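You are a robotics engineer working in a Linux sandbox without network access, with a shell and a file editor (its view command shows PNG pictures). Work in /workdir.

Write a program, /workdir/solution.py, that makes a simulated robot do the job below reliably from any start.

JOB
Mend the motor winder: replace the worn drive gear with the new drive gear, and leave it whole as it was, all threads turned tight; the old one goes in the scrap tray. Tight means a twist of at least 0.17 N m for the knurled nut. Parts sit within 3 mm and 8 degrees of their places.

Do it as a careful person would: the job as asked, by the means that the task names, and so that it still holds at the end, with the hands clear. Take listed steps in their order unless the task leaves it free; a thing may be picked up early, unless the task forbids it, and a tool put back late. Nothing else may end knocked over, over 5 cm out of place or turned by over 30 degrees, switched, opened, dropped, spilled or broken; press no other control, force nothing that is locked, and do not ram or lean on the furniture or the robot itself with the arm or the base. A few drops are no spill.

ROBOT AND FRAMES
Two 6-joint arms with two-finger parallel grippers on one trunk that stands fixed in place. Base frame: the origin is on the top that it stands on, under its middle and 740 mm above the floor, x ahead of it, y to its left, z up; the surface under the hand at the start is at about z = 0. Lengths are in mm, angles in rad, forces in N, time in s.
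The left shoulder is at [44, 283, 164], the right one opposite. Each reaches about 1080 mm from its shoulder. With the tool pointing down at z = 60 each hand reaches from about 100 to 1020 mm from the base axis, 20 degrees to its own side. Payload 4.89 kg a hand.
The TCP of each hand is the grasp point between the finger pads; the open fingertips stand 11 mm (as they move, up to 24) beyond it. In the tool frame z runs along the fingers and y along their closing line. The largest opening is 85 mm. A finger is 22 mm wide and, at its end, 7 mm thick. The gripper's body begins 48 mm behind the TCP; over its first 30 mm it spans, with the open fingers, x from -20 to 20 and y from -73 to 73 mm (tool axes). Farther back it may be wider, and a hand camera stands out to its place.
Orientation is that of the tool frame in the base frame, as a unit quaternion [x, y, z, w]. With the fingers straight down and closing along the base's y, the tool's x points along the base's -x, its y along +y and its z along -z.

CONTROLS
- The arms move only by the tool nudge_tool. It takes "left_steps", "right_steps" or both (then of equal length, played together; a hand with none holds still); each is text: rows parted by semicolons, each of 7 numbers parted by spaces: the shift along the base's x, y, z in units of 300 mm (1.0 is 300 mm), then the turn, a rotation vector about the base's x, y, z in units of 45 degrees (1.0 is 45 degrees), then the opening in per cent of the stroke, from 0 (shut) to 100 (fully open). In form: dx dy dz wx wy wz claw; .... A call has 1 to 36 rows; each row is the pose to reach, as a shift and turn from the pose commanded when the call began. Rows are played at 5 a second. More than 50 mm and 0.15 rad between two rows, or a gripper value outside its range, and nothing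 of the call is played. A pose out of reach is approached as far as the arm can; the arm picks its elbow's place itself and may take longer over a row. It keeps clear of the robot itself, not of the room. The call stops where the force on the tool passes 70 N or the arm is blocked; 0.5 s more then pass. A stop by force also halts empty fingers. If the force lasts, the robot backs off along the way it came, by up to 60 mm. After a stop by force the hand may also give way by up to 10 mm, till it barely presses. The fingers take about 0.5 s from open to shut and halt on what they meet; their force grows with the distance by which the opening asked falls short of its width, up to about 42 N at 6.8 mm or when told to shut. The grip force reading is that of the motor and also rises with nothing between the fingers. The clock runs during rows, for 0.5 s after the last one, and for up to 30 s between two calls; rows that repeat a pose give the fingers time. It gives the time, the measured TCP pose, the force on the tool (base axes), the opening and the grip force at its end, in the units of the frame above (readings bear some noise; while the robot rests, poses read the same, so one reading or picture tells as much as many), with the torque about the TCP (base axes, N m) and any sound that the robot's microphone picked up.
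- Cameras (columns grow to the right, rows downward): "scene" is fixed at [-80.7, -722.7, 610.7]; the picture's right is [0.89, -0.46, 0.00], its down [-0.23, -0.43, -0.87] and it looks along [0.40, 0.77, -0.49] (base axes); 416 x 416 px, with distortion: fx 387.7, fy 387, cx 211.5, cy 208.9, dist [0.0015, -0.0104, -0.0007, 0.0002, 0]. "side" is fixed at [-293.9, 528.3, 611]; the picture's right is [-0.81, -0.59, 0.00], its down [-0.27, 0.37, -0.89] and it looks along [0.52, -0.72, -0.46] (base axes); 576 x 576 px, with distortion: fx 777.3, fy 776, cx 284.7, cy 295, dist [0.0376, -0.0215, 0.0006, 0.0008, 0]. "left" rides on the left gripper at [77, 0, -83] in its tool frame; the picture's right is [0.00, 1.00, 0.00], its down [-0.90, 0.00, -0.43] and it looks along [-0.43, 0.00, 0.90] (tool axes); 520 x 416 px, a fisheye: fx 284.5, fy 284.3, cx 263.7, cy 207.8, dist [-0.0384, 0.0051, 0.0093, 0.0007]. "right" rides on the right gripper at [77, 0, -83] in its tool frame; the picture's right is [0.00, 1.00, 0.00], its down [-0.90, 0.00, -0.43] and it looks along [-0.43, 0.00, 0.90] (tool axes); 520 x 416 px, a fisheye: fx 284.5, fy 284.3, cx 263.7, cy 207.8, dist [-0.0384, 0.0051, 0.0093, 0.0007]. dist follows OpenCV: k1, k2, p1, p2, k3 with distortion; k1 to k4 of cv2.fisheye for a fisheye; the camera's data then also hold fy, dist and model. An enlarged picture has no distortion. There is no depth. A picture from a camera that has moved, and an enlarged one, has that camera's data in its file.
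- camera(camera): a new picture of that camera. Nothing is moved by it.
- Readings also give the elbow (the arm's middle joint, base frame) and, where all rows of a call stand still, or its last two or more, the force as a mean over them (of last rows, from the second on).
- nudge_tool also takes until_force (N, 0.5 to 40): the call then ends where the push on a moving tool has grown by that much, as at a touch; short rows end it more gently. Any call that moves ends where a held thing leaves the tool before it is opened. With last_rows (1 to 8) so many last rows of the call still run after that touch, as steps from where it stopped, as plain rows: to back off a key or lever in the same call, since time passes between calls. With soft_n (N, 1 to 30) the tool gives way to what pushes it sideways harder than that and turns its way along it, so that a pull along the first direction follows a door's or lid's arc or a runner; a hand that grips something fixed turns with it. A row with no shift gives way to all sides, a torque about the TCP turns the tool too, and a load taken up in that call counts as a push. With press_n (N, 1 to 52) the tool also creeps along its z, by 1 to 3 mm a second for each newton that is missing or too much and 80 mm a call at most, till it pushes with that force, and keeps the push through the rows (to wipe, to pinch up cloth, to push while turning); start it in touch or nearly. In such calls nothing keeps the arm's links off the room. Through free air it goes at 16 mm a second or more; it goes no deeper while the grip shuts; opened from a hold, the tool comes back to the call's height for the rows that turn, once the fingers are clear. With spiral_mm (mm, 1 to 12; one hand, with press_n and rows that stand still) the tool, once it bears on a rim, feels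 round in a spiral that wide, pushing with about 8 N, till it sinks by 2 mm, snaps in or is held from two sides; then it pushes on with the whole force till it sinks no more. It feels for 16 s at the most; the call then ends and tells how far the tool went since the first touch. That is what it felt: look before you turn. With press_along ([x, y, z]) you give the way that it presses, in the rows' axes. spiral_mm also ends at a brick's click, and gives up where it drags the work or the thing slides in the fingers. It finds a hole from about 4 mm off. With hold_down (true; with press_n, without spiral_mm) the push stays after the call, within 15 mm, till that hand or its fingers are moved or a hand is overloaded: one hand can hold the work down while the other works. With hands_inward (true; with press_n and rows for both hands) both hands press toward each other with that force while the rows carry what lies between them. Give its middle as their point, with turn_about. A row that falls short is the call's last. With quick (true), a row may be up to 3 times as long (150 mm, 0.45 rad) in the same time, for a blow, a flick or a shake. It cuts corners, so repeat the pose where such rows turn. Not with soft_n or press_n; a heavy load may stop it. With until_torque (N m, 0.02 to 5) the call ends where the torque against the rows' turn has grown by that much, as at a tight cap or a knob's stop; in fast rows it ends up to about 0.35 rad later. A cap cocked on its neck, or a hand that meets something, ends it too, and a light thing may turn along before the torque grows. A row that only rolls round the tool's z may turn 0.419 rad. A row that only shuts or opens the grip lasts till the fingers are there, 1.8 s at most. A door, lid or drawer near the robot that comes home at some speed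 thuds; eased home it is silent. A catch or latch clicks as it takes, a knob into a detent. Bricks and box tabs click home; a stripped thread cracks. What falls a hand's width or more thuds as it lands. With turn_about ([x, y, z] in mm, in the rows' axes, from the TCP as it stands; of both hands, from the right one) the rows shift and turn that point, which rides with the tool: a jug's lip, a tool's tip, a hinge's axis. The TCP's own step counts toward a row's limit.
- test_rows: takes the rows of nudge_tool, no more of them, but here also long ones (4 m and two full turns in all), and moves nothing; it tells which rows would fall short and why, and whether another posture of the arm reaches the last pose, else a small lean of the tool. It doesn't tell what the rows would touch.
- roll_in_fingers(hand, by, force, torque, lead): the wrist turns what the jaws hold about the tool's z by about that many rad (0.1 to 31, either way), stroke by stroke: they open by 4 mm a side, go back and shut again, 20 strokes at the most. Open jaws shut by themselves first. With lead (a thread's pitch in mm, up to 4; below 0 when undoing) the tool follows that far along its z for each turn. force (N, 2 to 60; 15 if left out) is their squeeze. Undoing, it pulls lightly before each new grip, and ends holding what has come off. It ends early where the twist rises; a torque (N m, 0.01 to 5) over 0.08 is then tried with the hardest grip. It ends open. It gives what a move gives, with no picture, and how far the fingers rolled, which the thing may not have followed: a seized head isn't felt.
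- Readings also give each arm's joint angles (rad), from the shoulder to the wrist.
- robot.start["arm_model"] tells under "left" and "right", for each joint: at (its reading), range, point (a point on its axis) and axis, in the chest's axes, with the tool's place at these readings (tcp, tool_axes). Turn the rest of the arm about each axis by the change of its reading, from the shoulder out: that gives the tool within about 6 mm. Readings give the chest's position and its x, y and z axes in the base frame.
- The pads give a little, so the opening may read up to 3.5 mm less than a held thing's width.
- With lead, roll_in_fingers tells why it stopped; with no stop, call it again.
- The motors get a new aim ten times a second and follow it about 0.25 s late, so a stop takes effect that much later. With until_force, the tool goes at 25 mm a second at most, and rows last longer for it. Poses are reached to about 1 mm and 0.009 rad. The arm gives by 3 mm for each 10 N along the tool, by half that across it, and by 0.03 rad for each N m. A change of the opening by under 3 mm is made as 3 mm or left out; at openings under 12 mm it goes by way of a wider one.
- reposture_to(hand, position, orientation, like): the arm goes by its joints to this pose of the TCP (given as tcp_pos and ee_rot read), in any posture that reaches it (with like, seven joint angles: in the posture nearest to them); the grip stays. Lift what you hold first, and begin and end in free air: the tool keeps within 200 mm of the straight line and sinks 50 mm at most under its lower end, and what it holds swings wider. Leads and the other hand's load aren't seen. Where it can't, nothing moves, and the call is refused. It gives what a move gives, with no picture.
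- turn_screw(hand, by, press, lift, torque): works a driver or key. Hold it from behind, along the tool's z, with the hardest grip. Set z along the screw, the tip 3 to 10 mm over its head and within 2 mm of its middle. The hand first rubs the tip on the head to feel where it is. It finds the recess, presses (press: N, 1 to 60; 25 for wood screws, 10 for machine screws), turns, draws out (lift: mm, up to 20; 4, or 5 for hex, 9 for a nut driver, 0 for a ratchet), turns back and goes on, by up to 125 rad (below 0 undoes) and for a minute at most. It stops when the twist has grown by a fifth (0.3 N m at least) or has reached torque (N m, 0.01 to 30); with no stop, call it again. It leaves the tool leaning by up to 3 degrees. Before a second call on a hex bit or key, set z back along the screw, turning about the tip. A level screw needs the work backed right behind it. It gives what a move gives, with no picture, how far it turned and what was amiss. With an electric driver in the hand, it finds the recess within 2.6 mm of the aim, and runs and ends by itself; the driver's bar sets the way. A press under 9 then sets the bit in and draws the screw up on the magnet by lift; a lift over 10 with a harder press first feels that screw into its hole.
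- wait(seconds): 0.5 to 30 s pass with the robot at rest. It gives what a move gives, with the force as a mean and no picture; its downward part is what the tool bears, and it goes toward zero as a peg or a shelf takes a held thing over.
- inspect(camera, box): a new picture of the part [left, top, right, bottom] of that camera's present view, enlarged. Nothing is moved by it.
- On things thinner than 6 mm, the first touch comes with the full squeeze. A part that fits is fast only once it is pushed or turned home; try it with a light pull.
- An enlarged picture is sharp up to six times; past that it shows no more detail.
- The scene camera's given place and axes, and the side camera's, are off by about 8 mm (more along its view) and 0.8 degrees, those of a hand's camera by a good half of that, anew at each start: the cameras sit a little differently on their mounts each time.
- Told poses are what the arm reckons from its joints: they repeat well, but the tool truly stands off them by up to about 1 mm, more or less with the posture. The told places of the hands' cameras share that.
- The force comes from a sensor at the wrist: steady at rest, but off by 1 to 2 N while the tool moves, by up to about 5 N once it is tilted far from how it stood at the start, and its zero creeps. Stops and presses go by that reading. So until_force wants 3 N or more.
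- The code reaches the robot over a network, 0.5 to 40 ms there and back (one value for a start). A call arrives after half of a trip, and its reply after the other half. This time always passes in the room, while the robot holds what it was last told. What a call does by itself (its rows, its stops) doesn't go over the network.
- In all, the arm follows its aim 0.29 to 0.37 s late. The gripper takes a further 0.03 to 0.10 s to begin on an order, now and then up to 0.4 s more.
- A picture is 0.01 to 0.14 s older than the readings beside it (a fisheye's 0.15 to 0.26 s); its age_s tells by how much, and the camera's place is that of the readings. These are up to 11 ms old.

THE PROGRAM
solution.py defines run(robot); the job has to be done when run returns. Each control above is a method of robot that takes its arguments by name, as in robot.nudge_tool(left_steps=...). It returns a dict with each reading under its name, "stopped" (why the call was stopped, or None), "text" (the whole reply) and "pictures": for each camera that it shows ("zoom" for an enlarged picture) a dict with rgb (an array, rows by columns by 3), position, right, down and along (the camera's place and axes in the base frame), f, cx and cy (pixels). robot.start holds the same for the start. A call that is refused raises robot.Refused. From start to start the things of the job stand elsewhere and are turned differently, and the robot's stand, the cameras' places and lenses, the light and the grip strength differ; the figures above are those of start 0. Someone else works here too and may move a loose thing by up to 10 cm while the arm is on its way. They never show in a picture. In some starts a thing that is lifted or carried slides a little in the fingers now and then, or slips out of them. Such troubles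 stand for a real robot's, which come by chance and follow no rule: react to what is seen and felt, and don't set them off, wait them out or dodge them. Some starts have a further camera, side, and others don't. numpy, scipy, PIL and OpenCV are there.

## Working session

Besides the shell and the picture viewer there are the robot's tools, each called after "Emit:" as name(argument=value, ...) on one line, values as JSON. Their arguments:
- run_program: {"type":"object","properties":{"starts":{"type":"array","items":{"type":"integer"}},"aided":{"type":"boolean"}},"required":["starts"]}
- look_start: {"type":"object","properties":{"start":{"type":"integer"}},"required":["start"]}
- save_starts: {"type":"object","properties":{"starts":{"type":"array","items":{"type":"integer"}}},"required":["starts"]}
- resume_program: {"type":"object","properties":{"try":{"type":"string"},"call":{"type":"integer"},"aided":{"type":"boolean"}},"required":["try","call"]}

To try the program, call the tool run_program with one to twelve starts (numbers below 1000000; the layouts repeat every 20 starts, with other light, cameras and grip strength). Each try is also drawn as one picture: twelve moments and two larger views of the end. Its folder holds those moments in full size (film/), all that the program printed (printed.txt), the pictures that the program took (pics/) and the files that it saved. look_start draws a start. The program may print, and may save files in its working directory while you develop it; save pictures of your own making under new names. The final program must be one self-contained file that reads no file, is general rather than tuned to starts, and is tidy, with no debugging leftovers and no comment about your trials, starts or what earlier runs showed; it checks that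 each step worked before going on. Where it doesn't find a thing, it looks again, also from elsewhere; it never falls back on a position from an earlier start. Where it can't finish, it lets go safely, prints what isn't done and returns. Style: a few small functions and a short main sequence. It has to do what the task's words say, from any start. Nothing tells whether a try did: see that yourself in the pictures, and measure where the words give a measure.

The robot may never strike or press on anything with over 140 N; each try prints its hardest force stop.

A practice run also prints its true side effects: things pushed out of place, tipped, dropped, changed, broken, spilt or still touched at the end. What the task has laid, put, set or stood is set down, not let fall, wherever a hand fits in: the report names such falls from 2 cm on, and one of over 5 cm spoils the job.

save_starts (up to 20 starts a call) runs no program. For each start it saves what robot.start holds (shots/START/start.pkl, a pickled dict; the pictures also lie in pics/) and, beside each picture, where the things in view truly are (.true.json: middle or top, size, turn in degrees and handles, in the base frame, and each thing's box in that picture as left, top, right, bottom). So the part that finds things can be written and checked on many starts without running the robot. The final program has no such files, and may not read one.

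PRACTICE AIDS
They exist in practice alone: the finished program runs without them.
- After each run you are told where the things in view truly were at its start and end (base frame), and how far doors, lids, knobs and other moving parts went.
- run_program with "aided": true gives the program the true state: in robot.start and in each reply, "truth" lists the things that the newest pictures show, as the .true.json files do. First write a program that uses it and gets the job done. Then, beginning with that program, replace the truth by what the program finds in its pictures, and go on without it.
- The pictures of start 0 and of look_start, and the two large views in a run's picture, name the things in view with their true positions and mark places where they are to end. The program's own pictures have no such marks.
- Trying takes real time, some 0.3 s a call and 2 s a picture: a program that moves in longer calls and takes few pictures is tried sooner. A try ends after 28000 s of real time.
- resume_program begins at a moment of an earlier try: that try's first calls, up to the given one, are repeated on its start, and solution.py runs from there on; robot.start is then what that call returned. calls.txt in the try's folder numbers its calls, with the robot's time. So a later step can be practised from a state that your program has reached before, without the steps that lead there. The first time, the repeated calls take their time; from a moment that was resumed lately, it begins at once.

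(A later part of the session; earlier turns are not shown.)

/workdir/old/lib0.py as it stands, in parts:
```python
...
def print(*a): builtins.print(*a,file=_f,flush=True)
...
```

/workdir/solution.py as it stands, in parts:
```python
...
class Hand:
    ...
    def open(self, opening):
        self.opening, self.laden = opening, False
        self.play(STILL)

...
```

View /workdir/runs/041_start409/film.png

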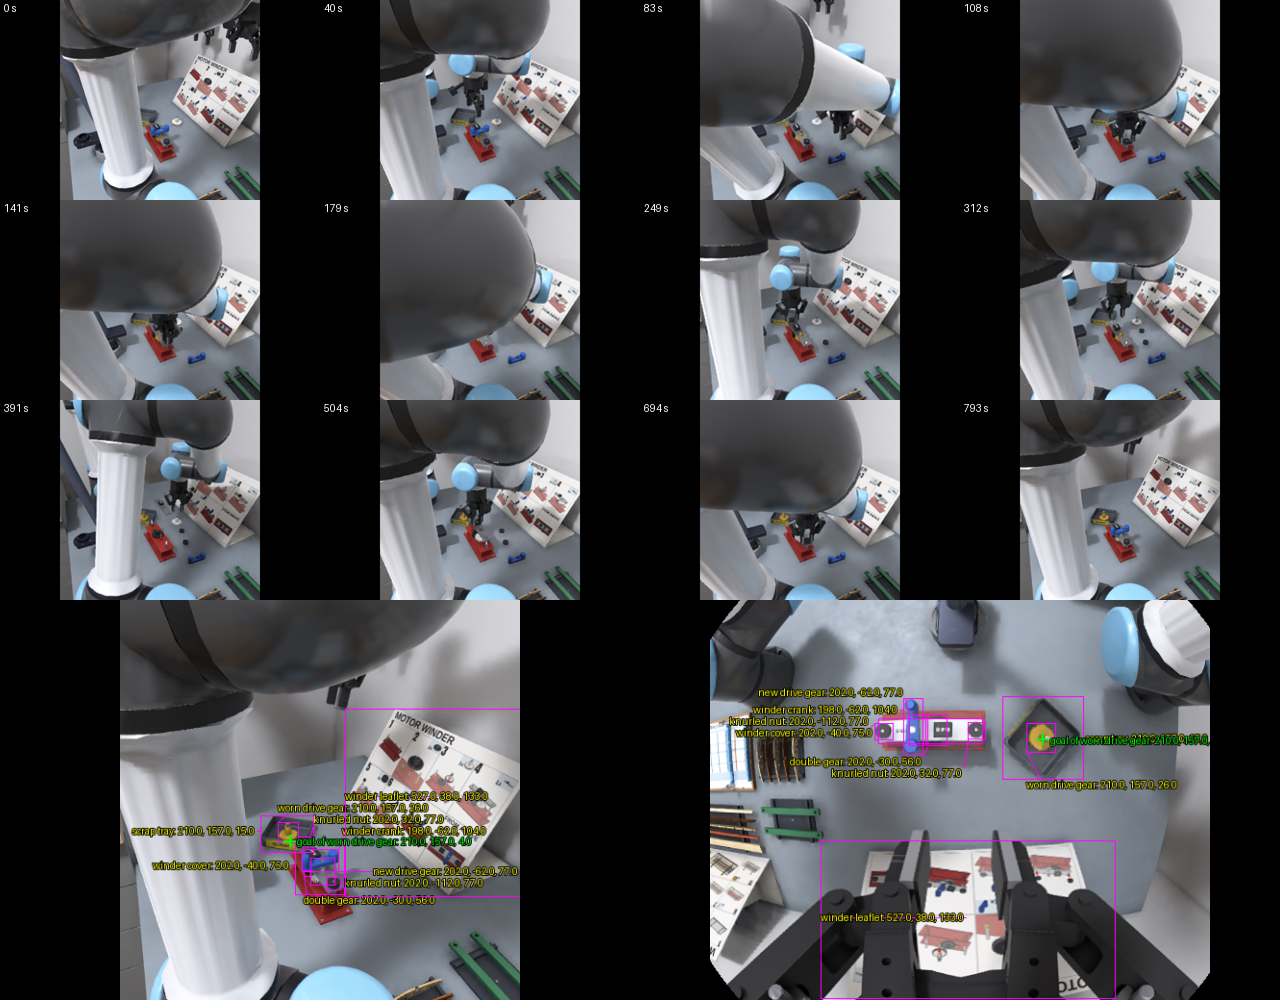

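```bash
cd /workdir && cmp solution.py runs/041_start409/solution.py && echo same; grep -n "TIGHT\b" solution.py | head -3; grep -n "#" solution.py | grep -v "# ----" | cut -c1-170; python3 - <<'E'
from PIL import Image
import glob
fs=sorted(glob.glob('/workdir/runs/041_*/film.png'))
W=Image.new('RGB',(4*400,3*400))
for i,f in enumerate(fs):
    im=Image.open(f); W.paste(im.crop((760,600,1160,1000)),((i%4)*400,(i//4)*400))
W.save('/workdir/tmp_end041.png'); print([f.split('start')[1][:3] for f in fs])
E
ls runs/041_start409/film | tail -4
```

```text
same
730:TIGHT = 0.27                    # N m; well over the 0.17 that is asked
1077:            if min(before, hand.twist) > TIGHT:
597:    symmetry: float             # the turn after which it looks the same
598:    sure: float                 # the agreement from which it counts as seen
599:    grips: tuple = ()           # the first is for fitting it, the others for setting it upright
600:    rolls: tuple = (0,)         # the ways it can lie, as leans about the last grip's closing line
601:    entry: float = 0            # how far it slides on to its seat
602:    yaw: float = 90             # the hand's heading at the seat
678:ROBOT_PARTS = [(0, 0, 190), (44, 283, 260), (44, -283, 240)]     # trunk and shoulders: x, y and a berth
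727:STROKE = (-105, 195)            # the headings between which the wrist turns a nut
729:THREAD = 5.5                    # how far a nut rises before it is free
730:TIGHT = 0.27                    # N m; well over the 0.17 that is asked
731:LEANS = (-30, 55)               # how far the hand may lean to lay a part down
733:# A cover that lies on its back is moved by its plate, and turned over by its raised end.
736:# One that stands on its side, with no room round its raised block, is moved by its upper edge.
787:            for end in (0, 180):        # from afar, its two ends look alike
['401', '403', '404', '407', '408', '409', '413', '414', '416', '417', '418', '419']
08_391s.png
09_504s.png
10_694s.png
11_793s.png
```

Emit:
run_program(starts=[400,402,405,406,410,411,412,415,436,438,517,608])

```text
start 400: the program ran to its end; ended at 766 s after 469 calls; force stops 0; side effects: none; picture: runs/042_start400/film.png
truly, at the start (base frame, mm): double gear middle [202.0, -30.0, 56.0], turned -90.0 degrees; new drive gear middle [255.0, -190.0, 22.0], turned -25.0 degrees; winder cover middle [202.0, -40.0, 76.0], turned -90.0 degrees; winder crank middle [197.0, -62.0, 104.0], turned 180.0 degrees; knurled nut middle [202.0, 32.0, 77.0], turned -90.0 degrees; knurled nut middle [202.0, -112.0, 77.0], turned -90.0 degrees; worn drive gear middle [202.0, -62.0, 77.0], turned -90.0 degrees; scrap tray top [325.0, 65.0, 4.0], turned 82.0 degrees; winder leaflet middle [553.0, -70.0, 133.0], turned -90.0 degrees; clamp bar middle [407.0, -365.0, 16.0], turned 0.0 degrees; clamp bar middle [357.0, -365.0, 16.0], turned 0.0 degrees; scrap tray middle [325.0, 65.0, 15.0], turned 82.0 degrees
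truly, at the end (base frame, mm): double gear middle [202.0, -30.0, 56.0], turned -90.0 degrees; new drive gear middle [202.0, -62.0, 77.0], turned 0.0 degrees; winder cover middle [202.0, -40.0, 75.0], turned -90.0 degrees; winder crank middle [198.0, -62.0, 104.0], turned -180.0 degrees; knurled nut middle [202.0, 32.0, 77.0], turned 144.0 degrees; knurled nut middle [202.0, -112.0, 77.0], turned 175.0 degrees; worn drive gear middle [324.0, 65.0, 26.0], turned -90.0 degrees; scrap tray top [325.0, 65.0, 4.0], turned 82.0 degrees; scrap tray middle [325.0, 65.0, 15.0], turned 82.0 degrees; winder leaflet middle [553.0, -70.0, 133.0], turned -90.0 degrees
truly, parts that move: winding hook turns from 0 (shut) to 360 (open) degrees: 0 at the start, 0 to 0 on the way, 0 at the end
The winder is mended and the worn gear is in the scrap tray.

start 402: the program ran to its end; ended at 750 s after 468 calls; force stops 0; side effects: none; picture: runs/042_start402/film.png
truly, at the start (base frame, mm): double gear middle [252.0, 70.0, 56.0], turned -90.0 degrees; new drive gear middle [240.0, -112.0, 22.0], turned 83.0 degrees; winder cover middle [252.0, 60.0, 76.0], turned -90.0 degrees; winder crank middle [247.0, 38.0, 104.0], turned 180.0 degrees; knurled nut middle [252.0, 132.0, 77.0], turned -90.0 degrees; knurled nut middle [252.0, -12.0, 77.0], turned -90.0 degrees; worn drive gear middle [252.0, 38.0, 77.0], turned -90.0 degrees; scrap tray top [192.0, 254.0, 4.0], turned -75.0 degrees; winder leaflet middle [528.0, 97.0, 133.0], turned -83.0 degrees; clamp bar middle [457.0, -265.0, 16.0], turned 0.0 degrees; clamp bar middle [407.0, -265.0, 16.0], turned 0.0 degrees; winding hook middle [252.0, 102.0, 38.0], turned to 0.0 degrees (shut 0.0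, open 360.0); scrap tray middle [192.0, 254.0, 15.0], turned -75.0 degrees; wing rib middle [292.0, -228.0, 18.0], turned -90.0 degrees
truly, at the end (base frame, mm): double gear middle [252.0, 70.0, 56.0], turned -90.0 degrees; new drive gear middle [252.0, 38.0, 77.0], turned 90.0 degrees; winder cover middle [252.0, 61.0, 75.0], turned -90.0 degrees; winder crank middle [247.0, 38.0, 104.0], turned 180.0 degrees; knurled nut middle [252.0, 132.0, 77.0], turned 122.0 degrees; knurled nut middle [252.0, -12.0, 77.0], turned 145.0 degrees; worn drive gear middle [194.0, 253.0, 26.0], turned 0.0 degrees; scrap tray top [192.0, 254.0, 4.0], turned -75.0 degrees; winder leaflet middle [528.0, 97.0, 133.0], turned -83.0 degrees
truly, parts that move: winding hook turns from 0 (shut) to 360 (open) degrees: 0 at the start, 0 to 0 on the way, 0 at the end
The winder is mended and the worn gear is in the scrap tray.

start 405: the program ran to its end; ended at 746 s after 467 calls; force stops 0; side effects: none; picture: runs/042_start405/film.png
truly, at the start (base frame, mm): double gear middle [202.0, -30.0, 56.0], turned -90.0 degrees; new drive gear middle [361.0, -200.0, 22.0], turned 74.0 degrees; winder cover middle [202.0, -40.0, 76.0], turned -90.0 degrees; winder crank middle [197.0, -62.0, 104.0], turned 180.0 degrees; knurled nut middle [202.0, 32.0, 77.0], turned -90.0 degrees; knurled nut middle [202.0, -112.0, 77.0], turned -90.0 degrees; worn drive gear middle [202.0, -62.0, 77.0], turned -90.0 degrees; scrap tray top [130.0, 104.0, 4.0], turned -117.0 degrees; winder leaflet middle [493.0, 65.0, 133.0], turned -94.0 degrees; clamp bar middle [407.0, -365.0, 16.0], turned 0.0 degrees; clamp bar middle [357.0, -365.0, 16.0], turned 0.0 degrees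; wing leaflet middle [561.0, -680.0, 143.0], turned -90.0 degrees
truly, at the end (base frame, mm): double gear middle [202.0, -30.0, 56.0], turned -90.0 degrees; new drive gear middle [202.0, -62.0, 77.0], turned 90.0 degrees; winder cover middle [202.0, -40.0, 75.0], turned -90.0 degrees; winder crank middle [198.0, -62.0, 104.0], turned 180.0 degrees; knurled nut middle [202.0, 32.0, 77.0], turned 109.0 degrees; knurled nut middle [202.0, -112.0, 77.0], turned 176.0 degrees; worn drive gear middle [130.0, 105.0, 26.0], turned -90.0 degrees; scrap tray top [130.0, 104.0, 4.0], turned -117.0 degrees; winding hook middle [202.0, 2.0, 38.0], turned to 0.0 degrees (shut 0.0, open 360.0); winder leaflet middle [493.0, 65.0, 133.0], turned -94.0 degrees; scrap tray middle [130.0, 104.0, 15.0], turned -117.0 degrees
truly, parts that move: winding hook turns from 0 (shut) to 360 (open) degrees: 0 at the start, 0 to 0 on the way, 0 at the end
The winder is mended and the worn gear is in the scrap tray.

start 406: the program ran to its end; ended at 878 s after 510 calls; force stops 0; side effects: none; picture: runs/042_start406/film.png
truly, at the start (base frame, mm): double gear middle [202.0, -30.0, 56.0], turned -90.0 degrees; new drive gear middle [299.0, 51.0, 22.0], turned -146.0 degrees; winder cover middle [202.0, -40.0, 76.0], turned -90.0 degrees; winder crank middle [197.0, -62.0, 104.0], turned 180.0 degrees; knurled nut middle [202.0, 32.0, 77.0], turned -90.0 degrees; knurled nut middle [202.0, -112.0, 77.0], turned -90.0 degrees; worn drive gear middle [202.0, -62.0, 77.0], turned -90.0 degrees; scrap tray top [165.0, 161.0, 4.0], turned -68.0 degrees; winder leaflet middle [488.0, 52.0, 133.0], turned -88.0 degrees; clamp bar middle [407.0, -365.0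, 16.0], turned 0.0 degrees; clamp bar middle [357.0, -365.0, 16.0], turned 0.0 degrees
truly, at the end (base frame, mm): double gear middle [202.0, -30.0, 56.0], turned -90.0 degrees; new drive gear middle [202.0, -62.0, 77.0], turned -90.0 degrees; winder cover middle [202.0, -40.0, 75.0], turned -90.0 degrees; winder crank middle [198.0, -62.0, 104.0], turned 180.0 degrees; knurled nut middle [202.0, 32.0, 77.0], turned -156.0 degrees; knurled nut middle [202.0, -112.0, 77.0], turned 115.0 degrees; worn drive gear middle [165.0, 161.0, 26.0], turned -45.0 degrees; scrap tray top [165.0, 161.0, 4.0], turned -68.0 degrees; winder leaflet middle [488.0, 52.0, 133.0], turned -88.0 degrees; scrap tray middle [165.0, 161.0, 15.0], turned -68.0 degrees
truly, parts that move: winding hook turns from 0 (shut) to 360 (open) degrees: 0 at the start, 0 to 0 on the way, 0 at the end
Trying again: the crank is not where it should be.
The winder is mended and the worn gear is in the scrap tray.

start 410: the program ran to its end; ended at 950 s after 544 calls; force stops 0; side effects: none; picture: runs/042_start410/film.png
truly, at the start (base frame, mm): double gear middle [252.0, 70.0, 56.0], turned -90.0 degrees; new drive gear middle [221.0, -132.0, 22.0], turned -168.0 degrees; winder cover middle [252.0, 60.0, 76.0], turned -90.0 degrees; winder crank middle [247.0, 38.0, 104.0], turned 180.0 degrees; knurled nut middle [252.0, 132.0, 77.0], turned -90.0 degrees; knurled nut middle [252.0, -12.0, 77.0], turned -90.0 degrees; worn drive gear middle [252.0, 38.0, 77.0], turned -90.0 degrees; scrap tray top [297.0, 234.0, 4.0], turned 145.0 degrees; winder leaflet middle [510.0, 98.0, 133.0], turned -96.0 degrees; clamp bar middle [457.0, -265.0, 16.0], turned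 0.0 degrees; clamp bar middle [407.0, -265.0, 16.0], turned 0.0 degrees; scrap tray middle [297.0, 234.0, 15.0], turned 145.0 degrees
truly, at the end (base frame, mm): double gear middle [252.0, 70.0, 56.0], turned -90.0 degrees; new drive gear middle [252.0, 38.0, 77.0], turned -180.0 degrees; winder cover middle [252.0, 60.0, 75.0], turned -90.0 degrees; winder crank middle [247.0, 38.0, 104.0], turned 180.0 degrees; knurled nut middle [252.0, 132.0, 77.0], turned 146.0 degrees; knurled nut middle [252.0, -12.0, 77.0], turned 121.0 degrees; worn drive gear middle [298.0, 235.0, 26.0], turned -91.0 degrees; scrap tray top [297.0, 234.0, 4.0], turned 145.0 degrees; winder leaflet middle [510.0, 98.0, 133.0], turned -96.0 degrees
truly, parts that move: winding hook turns from 0 (shut) to 360 (open) degrees: 0 at the start, 0 to 0 on the way, 0 at the end
Trying again: the cover is not where it should be.
The winder is mended and the worn gear is in the scrap tray.

start 411: the program ran to its end; ended at 889 s after 503 calls; force stops 0; side effects: none; picture: runs/042_start411/film.png
truly, at the start (base frame, mm): double gear middle [202.0, -30.0, 56.0], turned -90.0 degrees; new drive gear middle [110.0, -11.0, 22.0], turned 138.0 degrees; winder cover middle [202.0, -40.0, 76.0], turned -90.0 degrees; winder crank middle [197.0, -62.0, 104.0], turned 180.0 degrees; knurled nut middle [202.0, 32.0, 77.0], turned -90.0 degrees; knurled nut middle [202.0, -112.0, 77.0], turned -90.0 degrees; worn drive gear middle [202.0, -62.0, 77.0], turned -90.0 degrees; scrap tray top [124.0, 154.0, 4.0], turned -81.0 degrees; winder leaflet middle [497.0, 81.0, 133.0], turned -89.0 degrees; clamp bar middle [407.0, -365.0, 16.0], turned 0.0 degrees; clamp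 bar middle [357.0, -365.0, 16.0], turned 0.0 degrees; wing rib middle [242.0, -328.0, 18.0], turned -90.0 degrees; root rib middle [242.0, -355.0, 18.0], turned -90.0 degrees; wing rib middle [242.0, -382.0, 18.0], turned -90.0 degrees
truly, at the end (base frame, mm): double gear middle [202.0, -30.0, 56.0], turned -90.0 degrees; new drive gear middle [202.0, -62.0, 77.0], turned 90.0 degrees; winder cover middle [203.0, -40.0, 75.0], turned -90.0 degrees; winder crank middle [198.0, -62.0, 104.0], turned -180.0 degrees; knurled nut middle [202.0, 32.0, 77.0], turned -125.0 degrees; knurled nut middle [202.0, -112.0, 77.0], turned 141.0 degrees; worn drive gear middle [125.0, 155.0, 26.0], turned -45.0 degrees; scrap tray top [124.0, 154.0, 4.0], turned -81.0 degrees; winder leaflet middle [497.0, 81.0, 133.0], turned -89.0 degrees; scrap tray middle [124.0, 154.0, 15.0], turned -81.0 degrees
truly, parts that move: winding hook turns from 0 (shut) to 360 (open) degrees: 0 at the start, 0 to 0 on the way, 0 at the end
Trying again: the cover is not where it should be.
The winder is mended and the worn gear is in the scrap tray.

start 412: the program ran to its end; ended at 748 s after 477 calls; force stops 0; side effects: none; picture: runs/042_start412/film.png
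truly, at the start (base frame, mm): double gear middle [202.0, -30.0, 56.0], turned -90.0 degrees; new drive gear middle [79.0, -72.0, 22.0], turned -157.0 degrees; winder cover middle [202.0, -40.0, 76.0], turned -90.0 degrees; winder crank middle [197.0, -62.0, 104.0], turned 180.0 degrees; knurled nut middle [202.0, 32.0, 77.0], turned -90.0 degrees; knurled nut middle [202.0, -112.0, 77.0], turned -90.0 degrees; worn drive gear middle [202.0, -62.0, 77.0], turned -90.0 degrees; scrap tray top [143.0, 125.0, 4.0], turned -68.0 degrees; winder leaflet middle [468.0, -45.0, 133.0], turned -95.0 degrees; clamp bar middle [407.0, -365.0, 16.0], turned 0.0 degrees; clamp bar middle [357.0, -365.0, 16.0], turned 0.0 degrees
truly, at the end (base frame, mm): double gear middle [202.0, -30.0, 56.0], turned -90.0 degrees; new drive gear middle [202.0, -62.0, 77.0], turned 90.0 degrees; winder cover middle [202.0, -40.0, 75.0], turned -90.0 degrees; winder crank middle [198.0, -62.0, 104.0], turned 180.0 degrees; knurled nut middle [202.0, 32.0, 77.0], turned -90.0 degrees; knurled nut middle [202.0, -112.0, 77.0], turned 109.0 degrees; worn drive gear middle [143.0, 125.0, 26.0], turned -90.0 degrees; scrap tray top [143.0, 125.0, 4.0], turned -68.0 degrees; winding hook middle [202.0, 2.0, 38.0], turned to 0.0 degrees (shut 0.0, open 360.0); winder leaflet middle [468.0, -45.0, 133.0], turned -95.0 degrees; scrap tray middle [143.0, 125.0, 15.0], turned -68.0 degrees
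truly, parts that move: winding hook turns from 0 (shut) to 360 (open) degrees: 0 at the start, 0 to 0 on the way, 0 at the end
The winder is mended and the worn gear is in the scrap tray.

start 415: the program ran to its end; ended at 779 s after 478 calls; force stops 0; side effects: none; picture: runs/042_start415/film.png
truly, at the start (base frame, mm): double gear middle [252.0, -30.0, 56.0], turned -90.0 degrees; new drive gear middle [334.0, -229.0, 22.0], turned 173.0 degrees; winder cover middle [252.0, -40.0, 76.0], turned -90.0 degrees; winder crank middle [247.0, -62.0, 104.0], turned 180.0 degrees; knurled nut middle [252.0, 32.0, 77.0], turned -90.0 degrees; knurled nut middle [252.0, -112.0, 77.0], turned -90.0 degrees; worn drive gear middle [252.0, -62.0, 77.0], turned -90.0 degrees; scrap tray top [290.0, 120.0, 4.0], turned -7.0 degrees; winder leaflet middle [497.0, 19.0, 133.0], turned -95.0 degrees; clamp bar middle [457.0, -365.0, 16.0], turned 0.0 degrees; clamp bar middle [407.0, -365.0, 16.0], turned 0.0 degrees; scrap tray middle [290.0, 120.0, 15.0], turned -7.0 degrees; wing rib middle [292.0, -328.0, 18.0], turned -90.0 degrees
truly, at the end (base frame, mm): double gear middle [252.0, -30.0, 56.0], turned -90.0 degrees; new drive gear middle [252.0, -62.0, 77.0], turned -180.0 degrees; winder cover middle [252.0, -39.0, 75.0], turned -90.0 degrees; winder crank middle [248.0, -62.0, 104.0], turned -180.0 degrees; knurled nut middle [252.0, 32.0, 77.0], turned 119.0 degrees; knurled nut middle [252.0, -112.0, 77.0], turned 137.0 degrees; worn drive gear middle [290.0, 119.0, 26.0], turned -91.0 degrees; scrap tray top [290.0, 120.0, 4.0], turned -7.0 degrees; winder leaflet middle [497.0, 19.0, 133.0], turned -95.0 degrees; scrap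 tray middle [290.0, 120.0, 15.0], turned -7.0 degrees
truly, parts that move: winding hook turns from 0 (shut) to 360 (open) degrees: 0 at the start, 0 to 0 on the way, 0 at the end
The winder is mended and the worn gear is in the scrap tray.

start 436: the program ran to its end; ended at 741 s after 478 calls; force stops 0; side effects: none; picture: runs/042_start436/film.png
truly, at the start (base frame, mm): double gear middle [202.0, -30.0, 56.0], turned -90.0 degrees; new drive gear middle [107.0, -25.0, 22.0], turned 79.0 degrees; winder cover middle [202.0, -40.0, 76.0], turned -90.0 degrees; winder crank middle [197.0, -62.0, 104.0], turned 180.0 degrees; knurled nut middle [202.0, 32.0, 77.0], turned -90.0 degrees; knurled nut middle [202.0, -112.0, 77.0], turned -90.0 degrees; worn drive gear middle [202.0, -62.0, 77.0], turned -90.0 degrees; scrap tray top [160.0, 123.0, 4.0], turned -93.0 degrees; winder leaflet middle [485.0, 13.0, 133.0], turned -92.0 degrees; clamp bar middle [407.0, -365.0, 16.0], turned 0.0 degrees; clamp bar middle [357.0, -365.0, 16.0], turned 0.0 degrees
truly, at the end (base frame, mm): double gear middle [202.0, -30.0, 56.0], turned -90.0 degrees; new drive gear middle [202.0, -62.0, 77.0], turned 0.0 degrees; winder cover middle [202.0, -39.0, 75.0], turned -90.0 degrees; winder crank middle [197.0, -62.0, 104.0], turned 180.0 degrees; knurled nut middle [202.0, 32.0, 77.0], turned 116.0 degrees; knurled nut middle [202.0, -112.0, 77.0], turned 150.0 degrees; worn drive gear middle [160.0, 123.0, 26.0], turned -91.0 degrees; scrap tray top [160.0, 123.0, 4.0], turned -93.0 degrees; winder leaflet middle [485.0, 13.0, 133.0], turned -92.0 degrees; scrap tray middle [160.0, 123.0, 15.0], turned -93.0 degrees
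truly, parts that move: winding hook turns from 0 (shut) to 360 (open) degrees: 0 at the start, 0 to 0 on the way, 0 at the end
The winder is mended and the worn gear is in the scrap tray.

start 438: the program ran to its end; ended at 893 s after 519 calls; force stops 0; side effects: none; picture: runs/042_start438/film.png
truly, at the start (base frame, mm): double gear middle [252.0, 120.0, 56.0], turned -90.0 degrees; new drive gear middle [115.0, 149.0, 22.0], turned -73.0 degrees; winder cover middle [252.0, 110.0, 76.0], turned -90.0 degrees; winder crank middle [248.0, 88.0, 104.0], turned 180.0 degrees; knurled nut middle [252.0, 182.0, 77.0], turned -90.0 degrees; knurled nut middle [252.0, 38.0, 77.0], turned -90.0 degrees; worn drive gear middle [252.0, 88.0, 77.0], turned -90.0 degrees; scrap tray top [224.0, 267.0, 4.0], turned -85.0 degrees; winder leaflet middle [499.0, 164.0, 133.0], turned -80.0 degrees
truly, at the end (base frame, mm): double gear middle [252.0, 120.0, 56.0], turned -90.0 degrees; new drive gear middle [252.0, 88.0, 77.0], turned -90.0 degrees; winder cover middle [252.0, 109.0, 75.0], turned -90.0 degrees; winder crank middle [247.0, 88.0, 104.0], turned 180.0 degrees; knurled nut middle [252.0, 182.0, 77.0], turned 121.0 degrees; knurled nut middle [252.0, 38.0, 77.0], turned -126.0 degrees; worn drive gear middle [224.0, 267.0, 26.0], turned -135.0 degrees; scrap tray top [224.0, 267.0, 4.0], turned -85.0 degrees; winder leaflet middle [499.0, 164.0, 133.0], turned -80.0 degrees; wing rib middle [292.0, -178.0, 18.0], turned -90.0 degrees; root rib middle [292.0, -205.0, 18.0], turned -90.0 degrees
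truly, parts that move: winding hook turns from 0 (shut) to 360 (open) degrees: 0 at the start, 0 to 0 on the way, 0 at the end
Trying again: the right nut is not where it should be.
The winder is mended and the worn gear is in the scrap tray.

start 517: the program ran to its end; ended at 817 s after 514 calls; force stops 0; side effects: none; picture: runs/042_start517/film.png
truly, at the start (base frame, mm): double gear middle [202.0, -30.0, 56.0], turned -90.0 degrees; new drive gear middle [118.0, -240.0, 22.0], turned 73.0 degrees; winder cover middle [202.0, -40.0, 76.0], turned -90.0 degrees; winder crank middle [197.0, -62.0, 104.0], turned 180.0 degrees; knurled nut middle [202.0, 32.0, 77.0], turned -90.0 degrees; knurled nut middle [202.0, -112.0, 77.0], turned -90.0 degrees; worn drive gear middle [202.0, -62.0, 77.0], turned -90.0 degrees; scrap tray top [167.0, 181.0, 4.0], turned -105.0 degrees; winder leaflet middle [537.0, -99.0, 133.0], turned -91.0 degrees; clamp bar middle [407.0, -365.0, 16.0], turned 0.0 degrees; clamp bar middle [357.0, -365.0, 16.0], turned 0.0 degrees; scrap tray middle [167.0, 181.0, 15.0], turned -105.0 degrees
truly, at the end (base frame, mm): double gear middle [202.0, -30.0, 56.0], turned -90.0 degrees; new drive gear middle [202.0, -62.0, 77.0], turned 0.0 degrees; winder cover middle [202.0, -40.0, 75.0], turned -90.0 degrees; winder crank middle [198.0, -62.0, 104.0], turned 180.0 degrees; knurled nut middle [202.0, 32.0, 77.0], turned 144.0 degrees; knurled nut middle [202.0, -112.0, 77.0], turned 177.0 degrees; worn drive gear middle [167.0, 181.0, 26.0], turned -43.0 degrees; scrap tray top [167.0, 181.0, 4.0], turned -105.0 degrees; winding hook middle [202.0, 2.0, 38.0], turned to 0.0 degrees (shut 0.0,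 open 360.0); winder leaflet middle [537.0, -99.0, 133.0], turned -91.0 degrees; scrap tray middle [167.0, 181.0, 15.0], turned -105.0 degrees
truly, parts that move: winding hook turns from 0 (shut) to 360 (open) degrees: 0 at the start, 0 to 0 on the way, 0 at the end
The winder is mended and the worn gear is in the scrap tray.

start 608: the program ran to its end; ended at 854 s after 521 calls; force stops 0; side effects: none; picture: runs/042_start608/film.png
truly, at the start (base frame, mm): double gear middle [202.0, -30.0, 56.0], turned -90.0 degrees; new drive gear middle [176.0, -184.0, 22.0], turned 102.0 degrees; winder cover middle [202.0, -40.0, 76.0], turned -90.0 degrees; winder crank middle [197.0, -62.0, 104.0], turned 180.0 degrees; knurled nut middle [202.0, 32.0, 77.0], turned -90.0 degrees; knurled nut middle [202.0, -112.0, 77.0], turned -90.0 degrees; worn drive gear middle [202.0, -62.0, 77.0], turned -90.0 degrees; scrap tray top [251.0, 173.0, 4.0], turned -129.0 degrees; winder leaflet middle [507.0, 53.0, 133.0], turned -88.0 degrees; clamp bar middle [407.0, -365.0, 16.0], turned 0.0 degrees; clamp bar middle [357.0, -365.0, 16.0], turned 0.0 degrees; scrap tray middle [251.0, 173.0, 15.0], turned -129.0 degrees; wing rib middle [242.0, -328.0, 18.0], turned -90.0 degrees; root rib middle [242.0, -355.0, 18.0], turned -90.0 degrees; wing rib middle [242.0, -382.0, 18.0], turned -90.0 degrees; wing leaflet middle [561.0, -680.0, 143.0], turned -90.0 degrees
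truly, at the end (base frame, mm): double gear middle [202.0, -30.0, 56.0], turned -90.0 degrees; new drive gear middle [202.0, -62.0, 77.0], turned 90.0 degrees; winder cover middle [202.0, -40.0, 75.0], turned -90.0 degrees; winder crank middle [197.0, -62.0, 104.0], turned -180.0 degrees; knurled nut middle [202.0, 32.0, 77.0], turned 173.0 degrees; knurled nut middle [202.0, -112.0, 77.0], turned 174.0 degrees; worn drive gear middle [251.0, 173.0, 26.0], turned -90.0 degrees; scrap tray top [251.0, 173.0, 4.0], turned -129.0 degrees; winding hook middle [202.0, 2.0, 38.0], turned to 0.0 degrees (shut 0.0, open 360.0); winder leaflet middle [507.0, 53.0, 133.0], turned -88.0 degrees; scrap tray middle [251.0, 173.0, 15.0], turned -129.0 degrees
truly, parts that move: winding hook turns from 0 (shut) to 360 (open) degrees: 0 at the start, 0 to 0 on the way, 0 at the end
Trying again: the part slipped out of the fingers.
The winder is mended and the worn gear is in the scrap tray.
```

View /workdir/runs/042_start608/film.png

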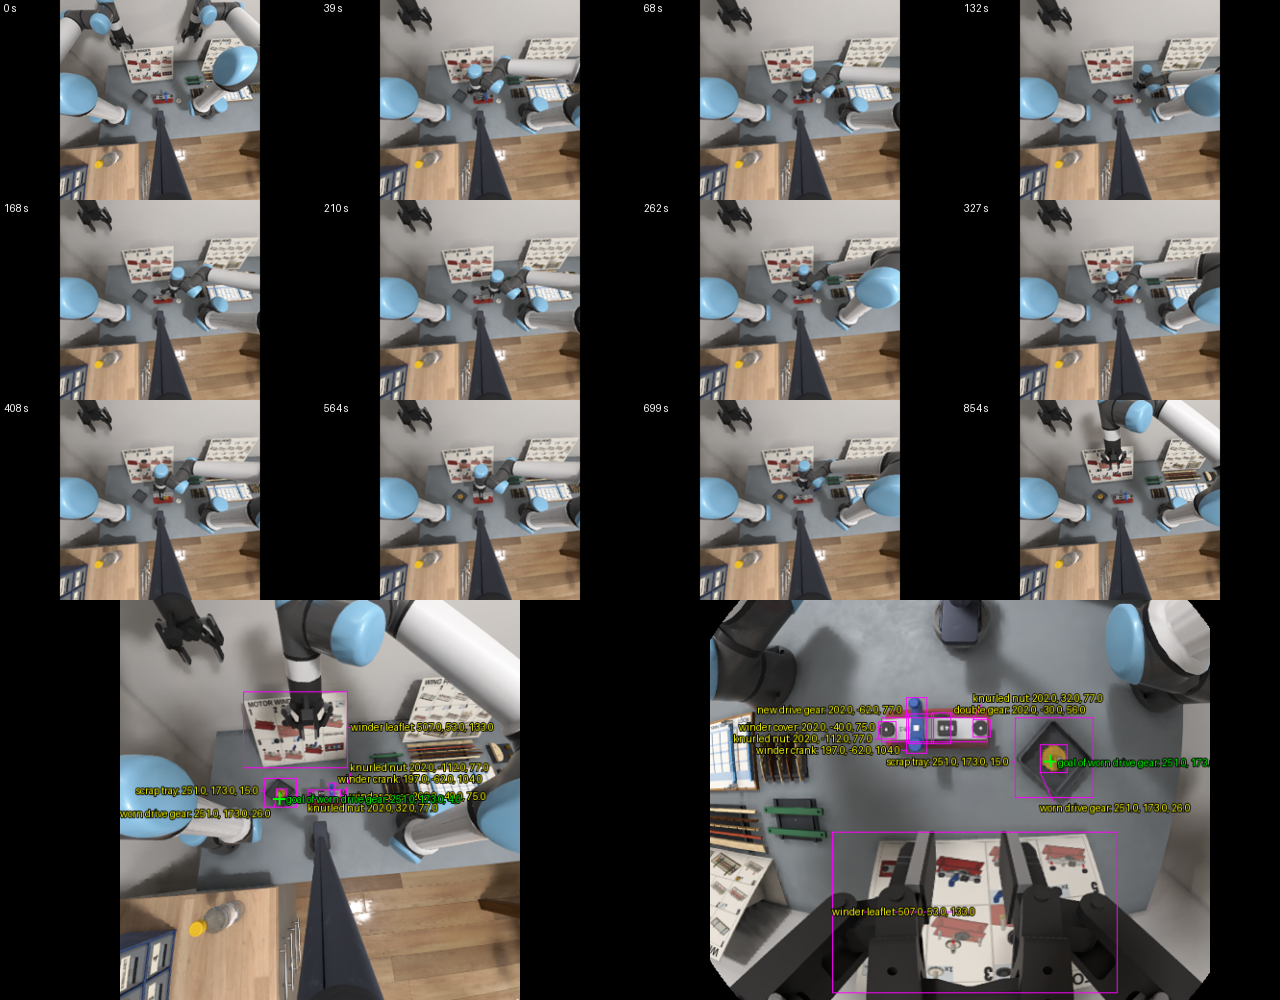

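```bash
cd /workdir && cmp solution.py runs/042_start608/solution.py && cmp solution.py runs/041_start416/solution.py && echo same; grep -h "Trying\|Stopped\|mended" runs/04[12]_*/printed.txt | sort | uniq -c; grep -n "^import\|^from" solution.py; grep -n "truth\|pickle\|/workdir" solution.py
```

```text
same
     24 The winder is mended and the worn gear is in the scrap tray.
      4 Trying again: the cover is not where it should be.
      2 Trying again: the crank is not where it should be.
      2 Trying again: the part slipped out of the fingers.
      2 Trying again: the right nut is not where it should be.
7:import itertools
8:from dataclasses import dataclass
10:import cv2
11:import numpy as np
12:from numpy.linalg import inv, norm
13:from scipy import ndimage
14:from scipy.linalg import eigvalsh
15:from scipy.optimize import least_squares
16:from scipy.spatial.transform import Rotation
```

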